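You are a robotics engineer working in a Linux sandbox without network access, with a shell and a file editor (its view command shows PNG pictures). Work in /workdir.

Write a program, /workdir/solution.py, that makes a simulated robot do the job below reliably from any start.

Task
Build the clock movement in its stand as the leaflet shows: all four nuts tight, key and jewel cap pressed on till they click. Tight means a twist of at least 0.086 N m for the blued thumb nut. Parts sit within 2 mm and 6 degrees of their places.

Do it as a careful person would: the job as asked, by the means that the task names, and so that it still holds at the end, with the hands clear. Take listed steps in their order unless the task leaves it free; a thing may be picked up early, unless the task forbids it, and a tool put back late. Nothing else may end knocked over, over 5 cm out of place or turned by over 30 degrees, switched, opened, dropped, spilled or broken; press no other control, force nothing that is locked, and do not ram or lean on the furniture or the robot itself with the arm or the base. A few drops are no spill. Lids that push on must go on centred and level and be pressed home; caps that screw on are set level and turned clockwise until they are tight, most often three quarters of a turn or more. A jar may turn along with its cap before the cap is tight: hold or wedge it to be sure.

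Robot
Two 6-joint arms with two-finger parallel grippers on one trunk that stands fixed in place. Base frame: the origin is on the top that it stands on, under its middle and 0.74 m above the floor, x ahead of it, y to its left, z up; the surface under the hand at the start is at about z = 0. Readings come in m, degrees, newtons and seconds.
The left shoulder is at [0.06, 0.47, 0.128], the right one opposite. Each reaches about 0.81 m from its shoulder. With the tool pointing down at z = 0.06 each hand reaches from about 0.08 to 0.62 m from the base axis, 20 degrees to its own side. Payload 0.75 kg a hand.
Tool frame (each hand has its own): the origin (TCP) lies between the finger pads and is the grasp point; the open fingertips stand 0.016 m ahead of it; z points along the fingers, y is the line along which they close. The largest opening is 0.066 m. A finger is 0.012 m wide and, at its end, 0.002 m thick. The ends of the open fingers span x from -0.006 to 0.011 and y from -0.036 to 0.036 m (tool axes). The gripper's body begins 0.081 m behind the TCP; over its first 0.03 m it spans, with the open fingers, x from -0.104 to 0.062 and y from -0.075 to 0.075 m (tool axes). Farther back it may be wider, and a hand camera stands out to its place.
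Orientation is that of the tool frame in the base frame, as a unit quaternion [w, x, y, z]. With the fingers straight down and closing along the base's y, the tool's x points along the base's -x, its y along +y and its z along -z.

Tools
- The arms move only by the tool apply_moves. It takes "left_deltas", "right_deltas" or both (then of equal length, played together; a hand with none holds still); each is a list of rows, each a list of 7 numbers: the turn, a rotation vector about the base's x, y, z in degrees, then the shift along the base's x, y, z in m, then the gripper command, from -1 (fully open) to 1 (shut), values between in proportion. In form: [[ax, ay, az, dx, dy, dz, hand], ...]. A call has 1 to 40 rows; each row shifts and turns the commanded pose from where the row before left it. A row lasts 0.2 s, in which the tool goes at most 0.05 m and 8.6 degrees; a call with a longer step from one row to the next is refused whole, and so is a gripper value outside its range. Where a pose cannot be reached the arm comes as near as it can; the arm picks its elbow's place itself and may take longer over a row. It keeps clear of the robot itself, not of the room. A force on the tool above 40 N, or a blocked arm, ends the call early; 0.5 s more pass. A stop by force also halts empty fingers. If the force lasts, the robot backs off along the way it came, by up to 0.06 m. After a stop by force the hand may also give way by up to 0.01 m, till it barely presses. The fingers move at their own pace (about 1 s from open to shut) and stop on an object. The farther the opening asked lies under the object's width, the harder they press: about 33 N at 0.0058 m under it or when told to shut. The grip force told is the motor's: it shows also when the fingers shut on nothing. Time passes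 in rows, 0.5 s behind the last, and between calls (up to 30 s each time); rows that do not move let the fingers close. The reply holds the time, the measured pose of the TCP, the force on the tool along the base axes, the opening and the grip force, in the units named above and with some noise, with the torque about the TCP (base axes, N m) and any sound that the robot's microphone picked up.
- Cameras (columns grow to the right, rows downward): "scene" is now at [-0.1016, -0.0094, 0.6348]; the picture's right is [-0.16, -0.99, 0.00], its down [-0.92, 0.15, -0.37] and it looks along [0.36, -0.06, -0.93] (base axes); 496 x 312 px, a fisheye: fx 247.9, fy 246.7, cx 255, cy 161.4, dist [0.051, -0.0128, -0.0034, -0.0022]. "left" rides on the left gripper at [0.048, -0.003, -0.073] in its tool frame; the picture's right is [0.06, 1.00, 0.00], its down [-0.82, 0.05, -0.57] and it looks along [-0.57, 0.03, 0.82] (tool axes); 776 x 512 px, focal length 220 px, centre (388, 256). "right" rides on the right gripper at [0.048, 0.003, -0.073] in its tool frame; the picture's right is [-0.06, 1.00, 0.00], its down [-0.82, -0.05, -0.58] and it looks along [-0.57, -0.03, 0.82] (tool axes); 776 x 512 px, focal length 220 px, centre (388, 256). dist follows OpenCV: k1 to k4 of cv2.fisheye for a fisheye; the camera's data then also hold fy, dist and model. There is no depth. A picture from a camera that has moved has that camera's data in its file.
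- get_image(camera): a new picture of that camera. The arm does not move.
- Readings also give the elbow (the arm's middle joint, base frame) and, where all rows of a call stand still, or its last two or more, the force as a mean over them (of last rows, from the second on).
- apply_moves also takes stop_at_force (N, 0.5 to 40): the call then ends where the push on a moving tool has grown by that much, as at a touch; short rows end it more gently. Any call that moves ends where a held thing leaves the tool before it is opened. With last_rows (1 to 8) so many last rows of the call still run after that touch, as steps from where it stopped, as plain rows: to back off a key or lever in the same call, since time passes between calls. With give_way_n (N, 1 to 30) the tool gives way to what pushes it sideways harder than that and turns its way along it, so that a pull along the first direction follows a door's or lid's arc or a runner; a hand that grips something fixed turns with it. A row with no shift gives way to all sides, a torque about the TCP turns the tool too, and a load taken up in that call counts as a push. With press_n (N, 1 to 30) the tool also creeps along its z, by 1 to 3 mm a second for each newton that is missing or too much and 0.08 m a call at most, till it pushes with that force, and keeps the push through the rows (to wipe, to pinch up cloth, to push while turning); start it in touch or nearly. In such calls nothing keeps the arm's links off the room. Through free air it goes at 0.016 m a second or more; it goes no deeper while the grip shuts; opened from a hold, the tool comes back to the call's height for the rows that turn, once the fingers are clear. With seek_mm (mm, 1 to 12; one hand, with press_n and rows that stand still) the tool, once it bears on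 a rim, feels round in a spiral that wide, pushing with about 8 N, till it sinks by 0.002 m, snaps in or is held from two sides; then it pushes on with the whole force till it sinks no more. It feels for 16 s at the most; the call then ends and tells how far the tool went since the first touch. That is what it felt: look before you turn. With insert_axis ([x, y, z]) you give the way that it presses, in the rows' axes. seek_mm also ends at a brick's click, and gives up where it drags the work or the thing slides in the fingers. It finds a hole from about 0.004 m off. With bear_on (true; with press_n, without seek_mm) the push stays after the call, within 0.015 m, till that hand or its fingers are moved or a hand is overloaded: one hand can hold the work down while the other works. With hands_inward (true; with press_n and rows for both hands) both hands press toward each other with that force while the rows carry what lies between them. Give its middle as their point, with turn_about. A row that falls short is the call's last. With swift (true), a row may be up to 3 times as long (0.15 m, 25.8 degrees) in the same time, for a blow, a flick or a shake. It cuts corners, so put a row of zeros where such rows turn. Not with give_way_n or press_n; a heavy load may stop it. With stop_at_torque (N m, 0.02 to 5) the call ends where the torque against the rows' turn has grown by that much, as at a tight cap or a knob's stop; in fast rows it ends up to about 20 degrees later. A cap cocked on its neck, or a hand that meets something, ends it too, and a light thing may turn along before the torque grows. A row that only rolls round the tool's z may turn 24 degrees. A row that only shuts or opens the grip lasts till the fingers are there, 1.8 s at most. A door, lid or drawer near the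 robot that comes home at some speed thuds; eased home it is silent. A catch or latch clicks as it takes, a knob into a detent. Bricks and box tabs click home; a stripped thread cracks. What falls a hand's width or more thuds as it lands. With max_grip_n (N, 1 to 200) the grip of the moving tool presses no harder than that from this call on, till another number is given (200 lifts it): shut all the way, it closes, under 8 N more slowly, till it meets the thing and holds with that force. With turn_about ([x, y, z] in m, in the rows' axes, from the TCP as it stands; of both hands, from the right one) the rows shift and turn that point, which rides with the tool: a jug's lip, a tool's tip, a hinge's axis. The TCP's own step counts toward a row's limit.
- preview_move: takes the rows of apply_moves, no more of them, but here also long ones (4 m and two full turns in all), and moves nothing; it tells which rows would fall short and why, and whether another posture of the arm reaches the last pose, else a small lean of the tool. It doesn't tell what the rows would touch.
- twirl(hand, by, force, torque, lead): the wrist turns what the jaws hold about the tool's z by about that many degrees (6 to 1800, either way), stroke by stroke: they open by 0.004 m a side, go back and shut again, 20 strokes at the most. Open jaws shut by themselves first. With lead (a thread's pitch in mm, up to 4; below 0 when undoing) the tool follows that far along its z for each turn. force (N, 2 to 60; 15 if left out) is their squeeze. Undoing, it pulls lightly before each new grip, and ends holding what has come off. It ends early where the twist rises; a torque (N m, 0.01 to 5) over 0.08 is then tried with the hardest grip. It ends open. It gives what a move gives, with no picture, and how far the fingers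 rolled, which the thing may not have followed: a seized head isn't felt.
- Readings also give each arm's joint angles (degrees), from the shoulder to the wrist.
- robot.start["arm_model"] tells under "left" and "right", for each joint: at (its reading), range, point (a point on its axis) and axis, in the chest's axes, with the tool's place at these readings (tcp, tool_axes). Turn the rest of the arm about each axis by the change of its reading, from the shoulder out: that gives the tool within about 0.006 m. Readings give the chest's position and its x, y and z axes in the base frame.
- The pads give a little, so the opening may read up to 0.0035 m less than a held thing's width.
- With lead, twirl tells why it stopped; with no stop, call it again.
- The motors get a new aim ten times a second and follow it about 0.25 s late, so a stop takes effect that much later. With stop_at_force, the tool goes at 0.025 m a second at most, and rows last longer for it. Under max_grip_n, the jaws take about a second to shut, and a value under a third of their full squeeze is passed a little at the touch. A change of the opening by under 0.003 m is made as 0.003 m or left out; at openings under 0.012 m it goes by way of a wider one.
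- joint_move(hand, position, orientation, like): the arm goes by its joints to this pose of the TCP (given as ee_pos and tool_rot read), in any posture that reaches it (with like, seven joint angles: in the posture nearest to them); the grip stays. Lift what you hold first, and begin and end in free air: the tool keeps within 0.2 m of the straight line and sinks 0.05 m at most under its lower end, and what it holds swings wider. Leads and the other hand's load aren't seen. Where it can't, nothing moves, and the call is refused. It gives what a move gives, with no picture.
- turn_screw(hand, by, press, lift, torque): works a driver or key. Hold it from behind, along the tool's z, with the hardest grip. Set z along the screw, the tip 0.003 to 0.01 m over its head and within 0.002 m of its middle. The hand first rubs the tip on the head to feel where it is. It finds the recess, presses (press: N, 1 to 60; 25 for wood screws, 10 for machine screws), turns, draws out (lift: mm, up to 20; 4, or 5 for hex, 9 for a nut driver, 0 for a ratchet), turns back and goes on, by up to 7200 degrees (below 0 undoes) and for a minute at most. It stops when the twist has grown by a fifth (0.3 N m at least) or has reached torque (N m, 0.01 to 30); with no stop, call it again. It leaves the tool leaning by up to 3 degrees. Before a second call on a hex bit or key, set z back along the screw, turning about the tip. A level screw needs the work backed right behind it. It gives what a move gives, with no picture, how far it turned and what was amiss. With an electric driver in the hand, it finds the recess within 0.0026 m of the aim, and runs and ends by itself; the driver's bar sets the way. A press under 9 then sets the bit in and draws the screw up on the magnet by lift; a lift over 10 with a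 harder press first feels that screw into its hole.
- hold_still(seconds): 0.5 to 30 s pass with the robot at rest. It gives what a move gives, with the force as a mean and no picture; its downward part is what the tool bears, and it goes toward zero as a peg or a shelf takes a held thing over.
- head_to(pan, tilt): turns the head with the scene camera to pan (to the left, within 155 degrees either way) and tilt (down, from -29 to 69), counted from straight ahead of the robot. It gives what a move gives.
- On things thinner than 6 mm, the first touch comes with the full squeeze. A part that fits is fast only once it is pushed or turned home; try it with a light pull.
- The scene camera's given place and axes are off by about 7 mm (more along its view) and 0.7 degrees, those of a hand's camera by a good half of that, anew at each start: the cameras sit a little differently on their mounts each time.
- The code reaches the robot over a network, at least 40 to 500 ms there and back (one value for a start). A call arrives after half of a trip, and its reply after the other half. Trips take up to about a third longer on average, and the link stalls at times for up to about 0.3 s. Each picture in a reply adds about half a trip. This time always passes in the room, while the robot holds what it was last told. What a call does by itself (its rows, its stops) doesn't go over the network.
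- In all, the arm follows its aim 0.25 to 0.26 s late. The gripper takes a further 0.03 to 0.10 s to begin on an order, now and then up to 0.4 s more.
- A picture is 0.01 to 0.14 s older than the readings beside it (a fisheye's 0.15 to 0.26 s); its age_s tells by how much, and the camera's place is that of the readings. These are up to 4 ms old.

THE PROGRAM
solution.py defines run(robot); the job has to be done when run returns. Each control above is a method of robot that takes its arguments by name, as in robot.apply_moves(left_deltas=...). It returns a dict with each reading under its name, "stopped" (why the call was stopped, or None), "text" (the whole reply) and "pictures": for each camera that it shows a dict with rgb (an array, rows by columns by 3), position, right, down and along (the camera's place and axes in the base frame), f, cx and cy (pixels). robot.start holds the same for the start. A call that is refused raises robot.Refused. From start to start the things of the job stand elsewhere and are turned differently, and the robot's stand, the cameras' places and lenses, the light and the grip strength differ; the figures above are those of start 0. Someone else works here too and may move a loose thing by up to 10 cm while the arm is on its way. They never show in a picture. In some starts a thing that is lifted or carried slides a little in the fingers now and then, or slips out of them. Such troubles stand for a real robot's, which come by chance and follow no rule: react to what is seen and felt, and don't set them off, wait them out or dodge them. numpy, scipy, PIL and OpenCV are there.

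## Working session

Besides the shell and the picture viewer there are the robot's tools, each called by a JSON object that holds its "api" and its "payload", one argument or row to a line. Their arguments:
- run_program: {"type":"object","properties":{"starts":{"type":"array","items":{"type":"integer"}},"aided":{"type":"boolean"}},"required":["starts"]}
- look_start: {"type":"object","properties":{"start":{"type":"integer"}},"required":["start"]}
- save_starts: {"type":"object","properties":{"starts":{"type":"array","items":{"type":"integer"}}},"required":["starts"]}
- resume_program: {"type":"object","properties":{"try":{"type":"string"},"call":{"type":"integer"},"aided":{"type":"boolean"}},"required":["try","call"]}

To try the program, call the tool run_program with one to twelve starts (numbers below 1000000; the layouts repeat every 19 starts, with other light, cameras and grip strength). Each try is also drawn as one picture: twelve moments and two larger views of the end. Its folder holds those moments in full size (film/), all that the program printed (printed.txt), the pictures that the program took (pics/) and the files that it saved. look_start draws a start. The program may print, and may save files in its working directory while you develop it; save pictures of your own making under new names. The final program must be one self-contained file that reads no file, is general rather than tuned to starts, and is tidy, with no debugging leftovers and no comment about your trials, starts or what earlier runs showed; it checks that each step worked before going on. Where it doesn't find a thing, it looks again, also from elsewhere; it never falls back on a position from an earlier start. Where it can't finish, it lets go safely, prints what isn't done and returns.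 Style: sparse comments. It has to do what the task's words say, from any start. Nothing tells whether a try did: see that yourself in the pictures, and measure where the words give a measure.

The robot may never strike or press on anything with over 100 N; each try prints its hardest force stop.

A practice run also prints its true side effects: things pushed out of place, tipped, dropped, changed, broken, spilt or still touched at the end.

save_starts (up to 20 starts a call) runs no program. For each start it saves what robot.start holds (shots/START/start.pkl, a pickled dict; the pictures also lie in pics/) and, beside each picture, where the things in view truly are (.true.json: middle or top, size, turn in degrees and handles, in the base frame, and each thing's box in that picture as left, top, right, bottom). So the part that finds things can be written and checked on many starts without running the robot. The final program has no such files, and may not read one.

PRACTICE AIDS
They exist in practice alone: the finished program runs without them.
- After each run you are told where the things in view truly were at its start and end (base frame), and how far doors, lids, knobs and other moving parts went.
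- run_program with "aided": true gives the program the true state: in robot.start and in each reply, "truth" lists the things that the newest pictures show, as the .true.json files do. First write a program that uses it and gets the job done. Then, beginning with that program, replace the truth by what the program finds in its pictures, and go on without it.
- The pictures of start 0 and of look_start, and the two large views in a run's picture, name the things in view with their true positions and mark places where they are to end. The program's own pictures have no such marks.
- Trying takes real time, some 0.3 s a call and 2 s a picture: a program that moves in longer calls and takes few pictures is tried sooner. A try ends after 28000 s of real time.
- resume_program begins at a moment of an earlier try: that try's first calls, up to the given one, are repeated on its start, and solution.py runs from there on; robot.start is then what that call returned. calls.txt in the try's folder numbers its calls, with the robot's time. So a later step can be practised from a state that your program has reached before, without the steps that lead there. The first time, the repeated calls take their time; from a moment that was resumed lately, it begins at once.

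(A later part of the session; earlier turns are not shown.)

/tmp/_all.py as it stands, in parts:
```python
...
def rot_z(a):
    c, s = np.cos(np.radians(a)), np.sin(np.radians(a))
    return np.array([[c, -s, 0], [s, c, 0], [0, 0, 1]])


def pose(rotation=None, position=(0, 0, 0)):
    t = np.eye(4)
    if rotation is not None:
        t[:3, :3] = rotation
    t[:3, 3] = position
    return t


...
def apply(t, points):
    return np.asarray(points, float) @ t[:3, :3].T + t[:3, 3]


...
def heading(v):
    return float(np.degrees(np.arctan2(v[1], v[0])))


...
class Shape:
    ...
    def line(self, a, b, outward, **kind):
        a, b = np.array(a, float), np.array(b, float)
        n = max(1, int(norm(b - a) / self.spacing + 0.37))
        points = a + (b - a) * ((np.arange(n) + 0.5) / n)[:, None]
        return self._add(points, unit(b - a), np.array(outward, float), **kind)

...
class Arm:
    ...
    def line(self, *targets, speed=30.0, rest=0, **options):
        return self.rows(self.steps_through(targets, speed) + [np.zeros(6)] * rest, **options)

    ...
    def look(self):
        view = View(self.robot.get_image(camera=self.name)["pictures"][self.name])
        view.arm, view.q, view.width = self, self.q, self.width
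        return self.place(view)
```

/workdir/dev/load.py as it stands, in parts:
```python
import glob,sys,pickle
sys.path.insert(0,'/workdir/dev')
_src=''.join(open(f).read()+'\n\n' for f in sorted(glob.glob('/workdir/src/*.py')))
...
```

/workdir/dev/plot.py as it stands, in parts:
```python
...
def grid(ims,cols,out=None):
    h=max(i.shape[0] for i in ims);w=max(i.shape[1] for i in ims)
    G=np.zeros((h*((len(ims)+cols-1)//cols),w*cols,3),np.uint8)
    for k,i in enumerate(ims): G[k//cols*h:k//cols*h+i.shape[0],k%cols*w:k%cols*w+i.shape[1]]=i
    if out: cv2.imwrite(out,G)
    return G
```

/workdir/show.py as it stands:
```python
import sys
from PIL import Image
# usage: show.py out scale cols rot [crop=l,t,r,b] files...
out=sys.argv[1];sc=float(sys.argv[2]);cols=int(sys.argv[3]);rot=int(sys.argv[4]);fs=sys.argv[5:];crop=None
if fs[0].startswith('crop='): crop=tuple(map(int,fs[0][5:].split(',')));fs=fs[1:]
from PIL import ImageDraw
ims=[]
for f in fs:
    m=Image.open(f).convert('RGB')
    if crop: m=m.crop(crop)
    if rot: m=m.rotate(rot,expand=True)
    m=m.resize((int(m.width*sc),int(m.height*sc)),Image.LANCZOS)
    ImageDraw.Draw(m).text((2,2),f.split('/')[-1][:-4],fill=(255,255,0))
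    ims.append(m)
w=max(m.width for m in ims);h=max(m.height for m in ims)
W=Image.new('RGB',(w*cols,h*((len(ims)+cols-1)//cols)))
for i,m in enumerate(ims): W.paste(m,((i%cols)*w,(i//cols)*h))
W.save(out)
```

View /workdir/v/a.png

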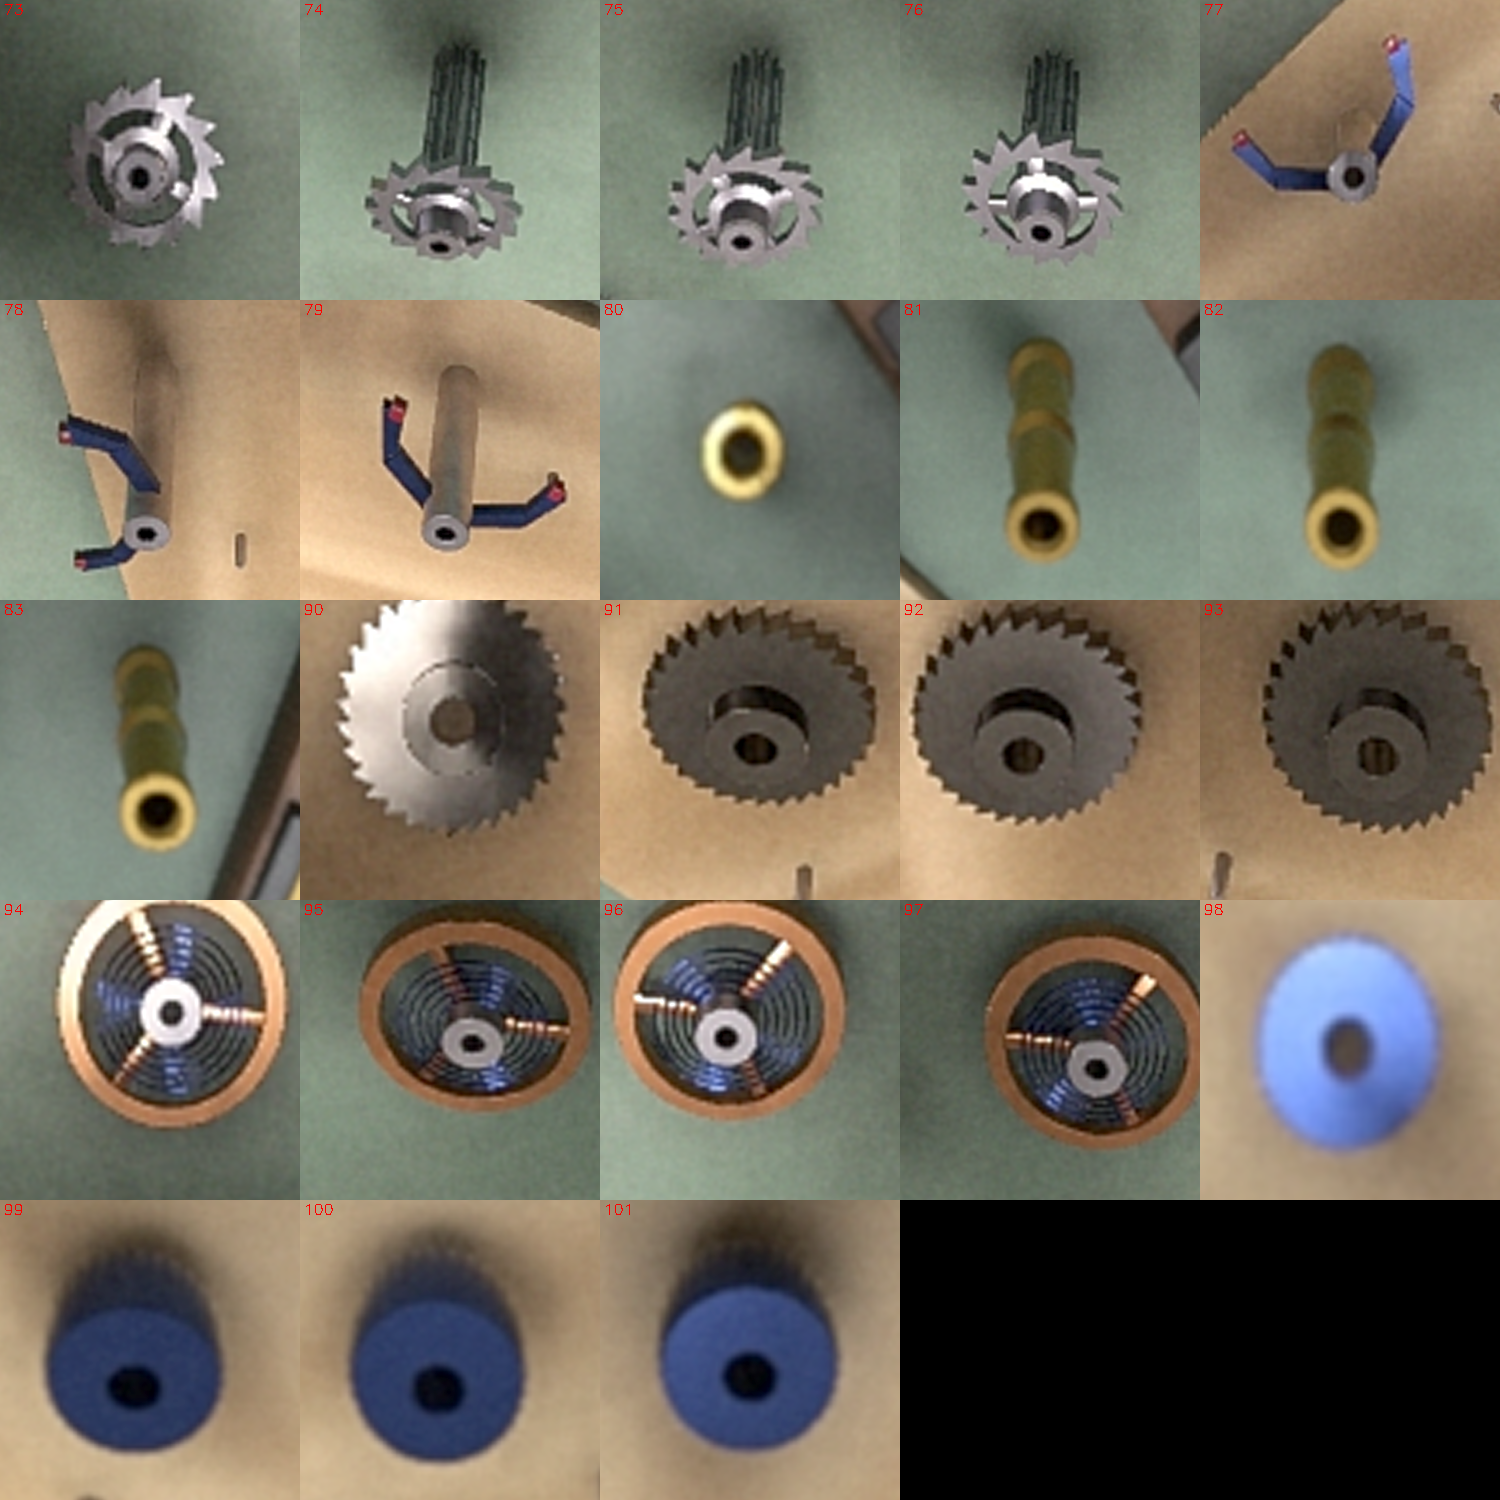

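```bash
cd /workdir; ls shots/0 shots/0/pics; python show.py v/a.png 1.05 3 0 $(for i in 1 3 5 7 9 11 12 13 15 16 17 18; do echo shots/$i/pics/000_scene.png; done); python - <<'E'
import json,glob,collections
n=collections.Counter()
for f in glob.glob('shots/*/pics/*.true.json'):
    d=json.load(open(f))
    for t in (d if isinstance(d,list) else d.get('things',d.get('truth'))): n[t['name']]+=1
print(n)
E
```

```text
shots/0:
pics
start.pkl

shots/0/pics:
000_left.json
000_left.png
000_left.true.json
000_right.json
000_right.png
000_right.true.json
000_scene.json
000_scene.png
000_scene.true.json
Counter({'brass pillar': 189, 'blued thumb nut': 141, 'spring barrel': 57, 'large clock wheel': 57, 'medium clock wheel': 57, 'small clock wheel': 57, 'escape wheel': 57, 'straight bridge': 57, 'cross bridge': 57, 'ratchet wheel': 57, 'balance wheel': 57, 'pallet anchor': 51, 'winding key': 12, 'jewel cap': 3, 'pillar plate': 3})
```

View /workdir/v/a.png

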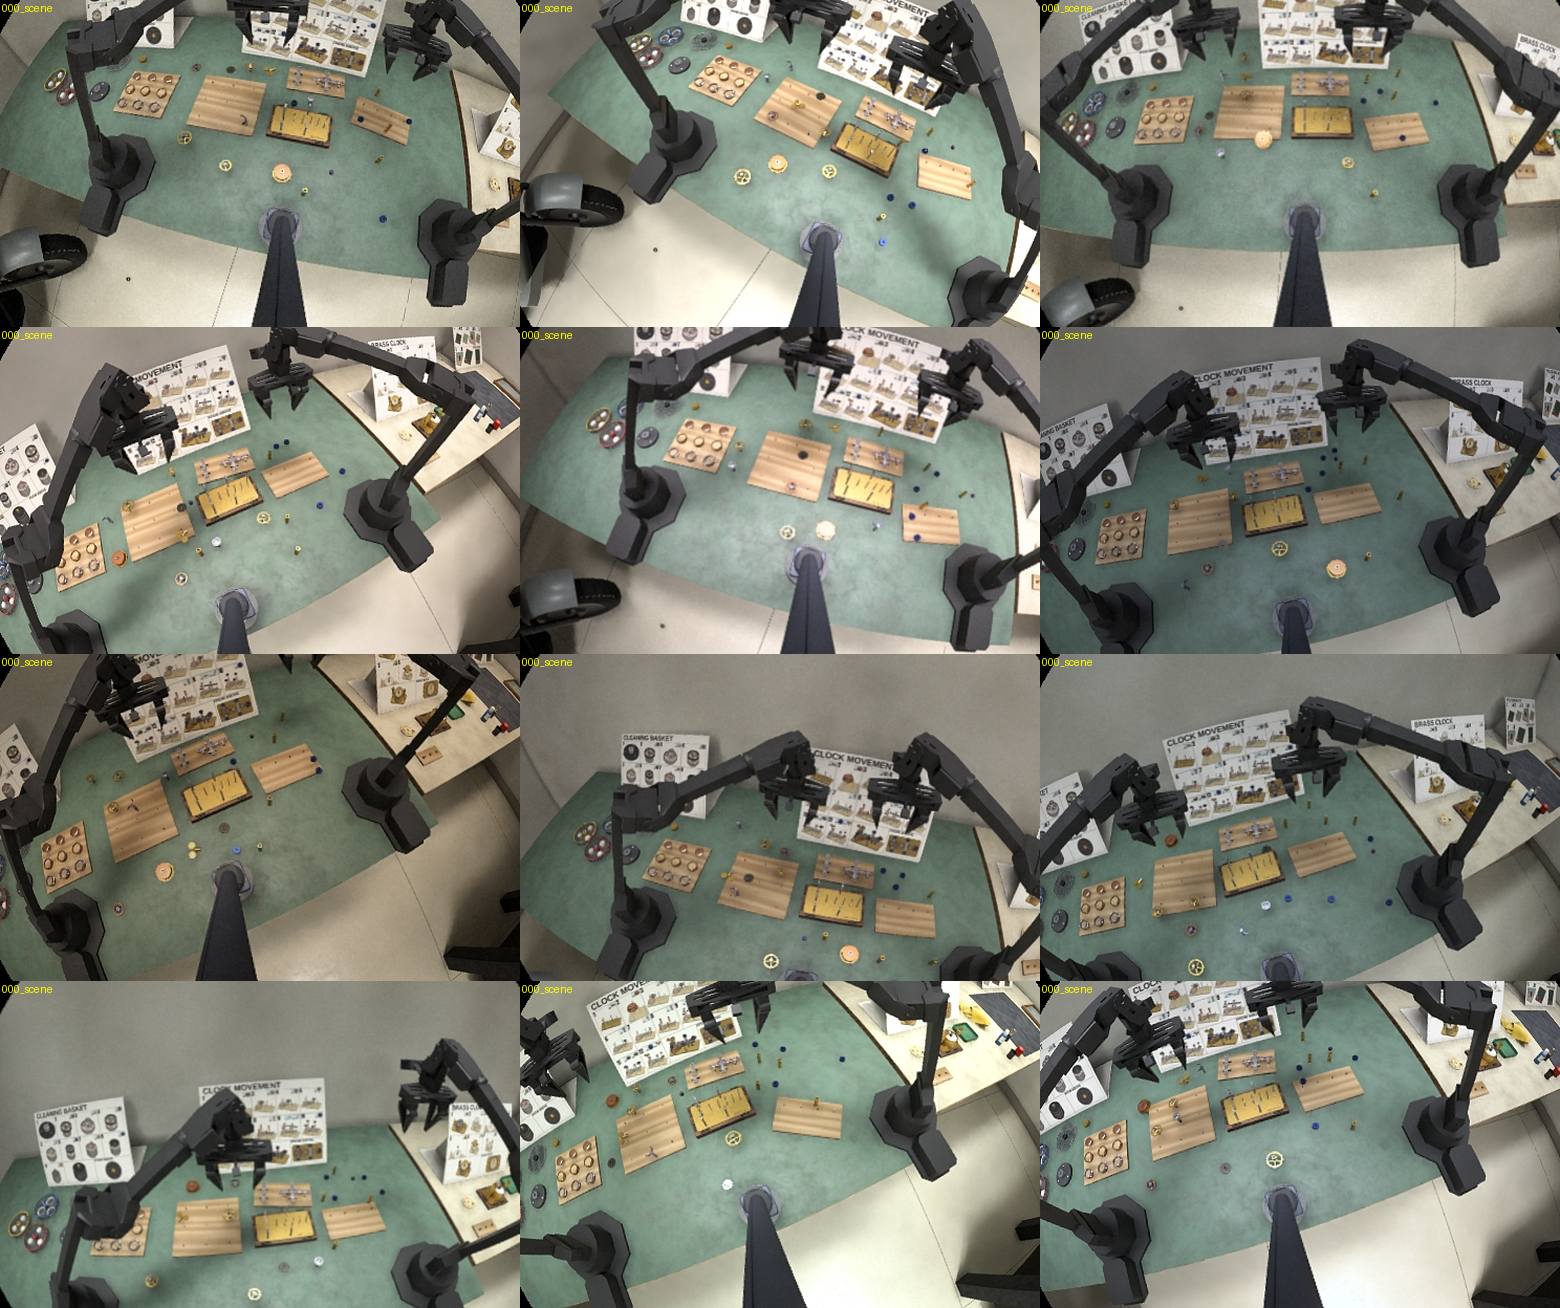

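```bash
cd /workdir; cat > src/e_calib.py <<'E'
def overhead(picture, z, cell):
    """The fisheye's picture laid flat on the level z; rows run along x, columns along y."""
    x, y = np.meshgrid(np.arange(0, 700, cell), np.arange(-500, 500, cell), indexing="ij")
    axes = np.c_[picture["right"], picture["down"], picture["along"]]
    seen = (np.dstack([x, y, np.full(x.shape, z)]) - np.array(picture["position"]) * 1000) @ axes
    off = np.maximum(np.hypot(seen[..., 0], seen[..., 1]), 1e-6)
    angle = np.arctan2(off, seen[..., 2])
    bent = angle * (1 + sum(k * angle ** (2 * i + 2) for i, k in enumerate(picture["dist"]))) / off
    u = seen[..., 0] * bent * picture["f"] + picture["cx"] - 0.5
    v = seen[..., 1] * bent * picture["fy"] + picture["cy"] - 0.5
    return cv2.remap(picture["rgb"], u.astype(np.float32), v.astype(np.float32), cv2.INTER_LINEAR)


def plate_guesses(picture, cell=3):
    """Places of plate-sized yellow rectangles, best first."""
    flat = overhead(picture, PLATE_TOP, cell).astype(np.float32)
    yellow = np.clip((flat[..., :2].min(2) - flat[..., 2]) / (flat.max(2) + 40), 0, 0.45)
    x, y = np.meshgrid(*[np.arange(-36, 37) * cell] * 2, indexing="ij")
    yaws, scores = np.arange(0, 180, 3), []
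    for c, s in zip(np.cos(np.radians(yaws)), np.sin(np.radians(yaws))):
        out = np.maximum(np.abs(c * x + s * y) - 78, np.abs(c * y - s * x) - 42)
        inner, border = out < 0, (out >= 0) & (out < 14)
        scores.append(cv2.filter2D(yellow, -1, inner / inner.sum() - border / border.sum()))
    scores, guesses = np.array(scores), []
    for _ in range(3):
        k, i, j = np.unravel_index(scores.argmax(), scores.shape)
        guesses.append(pose(rot_z(yaws[k]), (i * cell, j * cell - 500, PLATE_TOP)))
        scores[:, max(i - 25, 0):i + 25, max(j - 25, 0):j + 25] = -1
    return guesses
E
cat > src/d_shapes.py <<'E'
PLATE_TOP = 24.0
E
cat > dev/t1.py <<'E'
import sys;sys.path.insert(0,'/workdir/dev')
from load import *
import json
ims=[]
for i in range(19):
    st=pickle.load(open(f'shots/{i}/start.pkl','rb'));p=st['pictures']['scene']
    if i==0: print({k:v for k,v in p.items() if k!='rgb'})
    g=plate_guesses(p)[0];im=overhead(p,0,2.5)[::-1,::-1,::-1].copy()
    P=apply(g,[(78,42,0),(-78,42,0),(-78,-42,0),(78,-42,0)]);cv2.polylines(im,[np.c_[(500-P[:,1])/2.5,(700-P[:,0])/2.5].astype(np.int32)],True,(0,0,255))
    for x in range(100,700,100): cv2.line(im,(0,int((700-x)/2.5)),(12,int((700-x)/2.5)),(0,0,255));cv2.line(im,(194,int((700-x)/2.5)),(206,int((700-x)/2.5)),(0,0,255))
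    cv2.putText(im,f'{i} {g[0,3]:.0f} {g[1,3]:.0f} {heading(g[:,0]):.0f}',(5,275),0,.5,(0,255,255));ims.append(im)
grid(ims,4,'v/a.png')
E
python dev/t1.py
```

```text
{'position': array([-0.1 , -0.01,  0.63]), 'right': array([-0.16, -0.99,  0.  ]), 'down': array([-0.92,  0.15, -0.37]), 'along': array([ 0.36, -0.06, -0.93]), 'f': 247.9, 'cx': 255.0, 'cy': 161.4, 'fy': 246.7, 'dist': array([ 0.05, -0.01, -0.  , -0.  ]), 'model': 'fisheye', 'age_s': 0.214}
```

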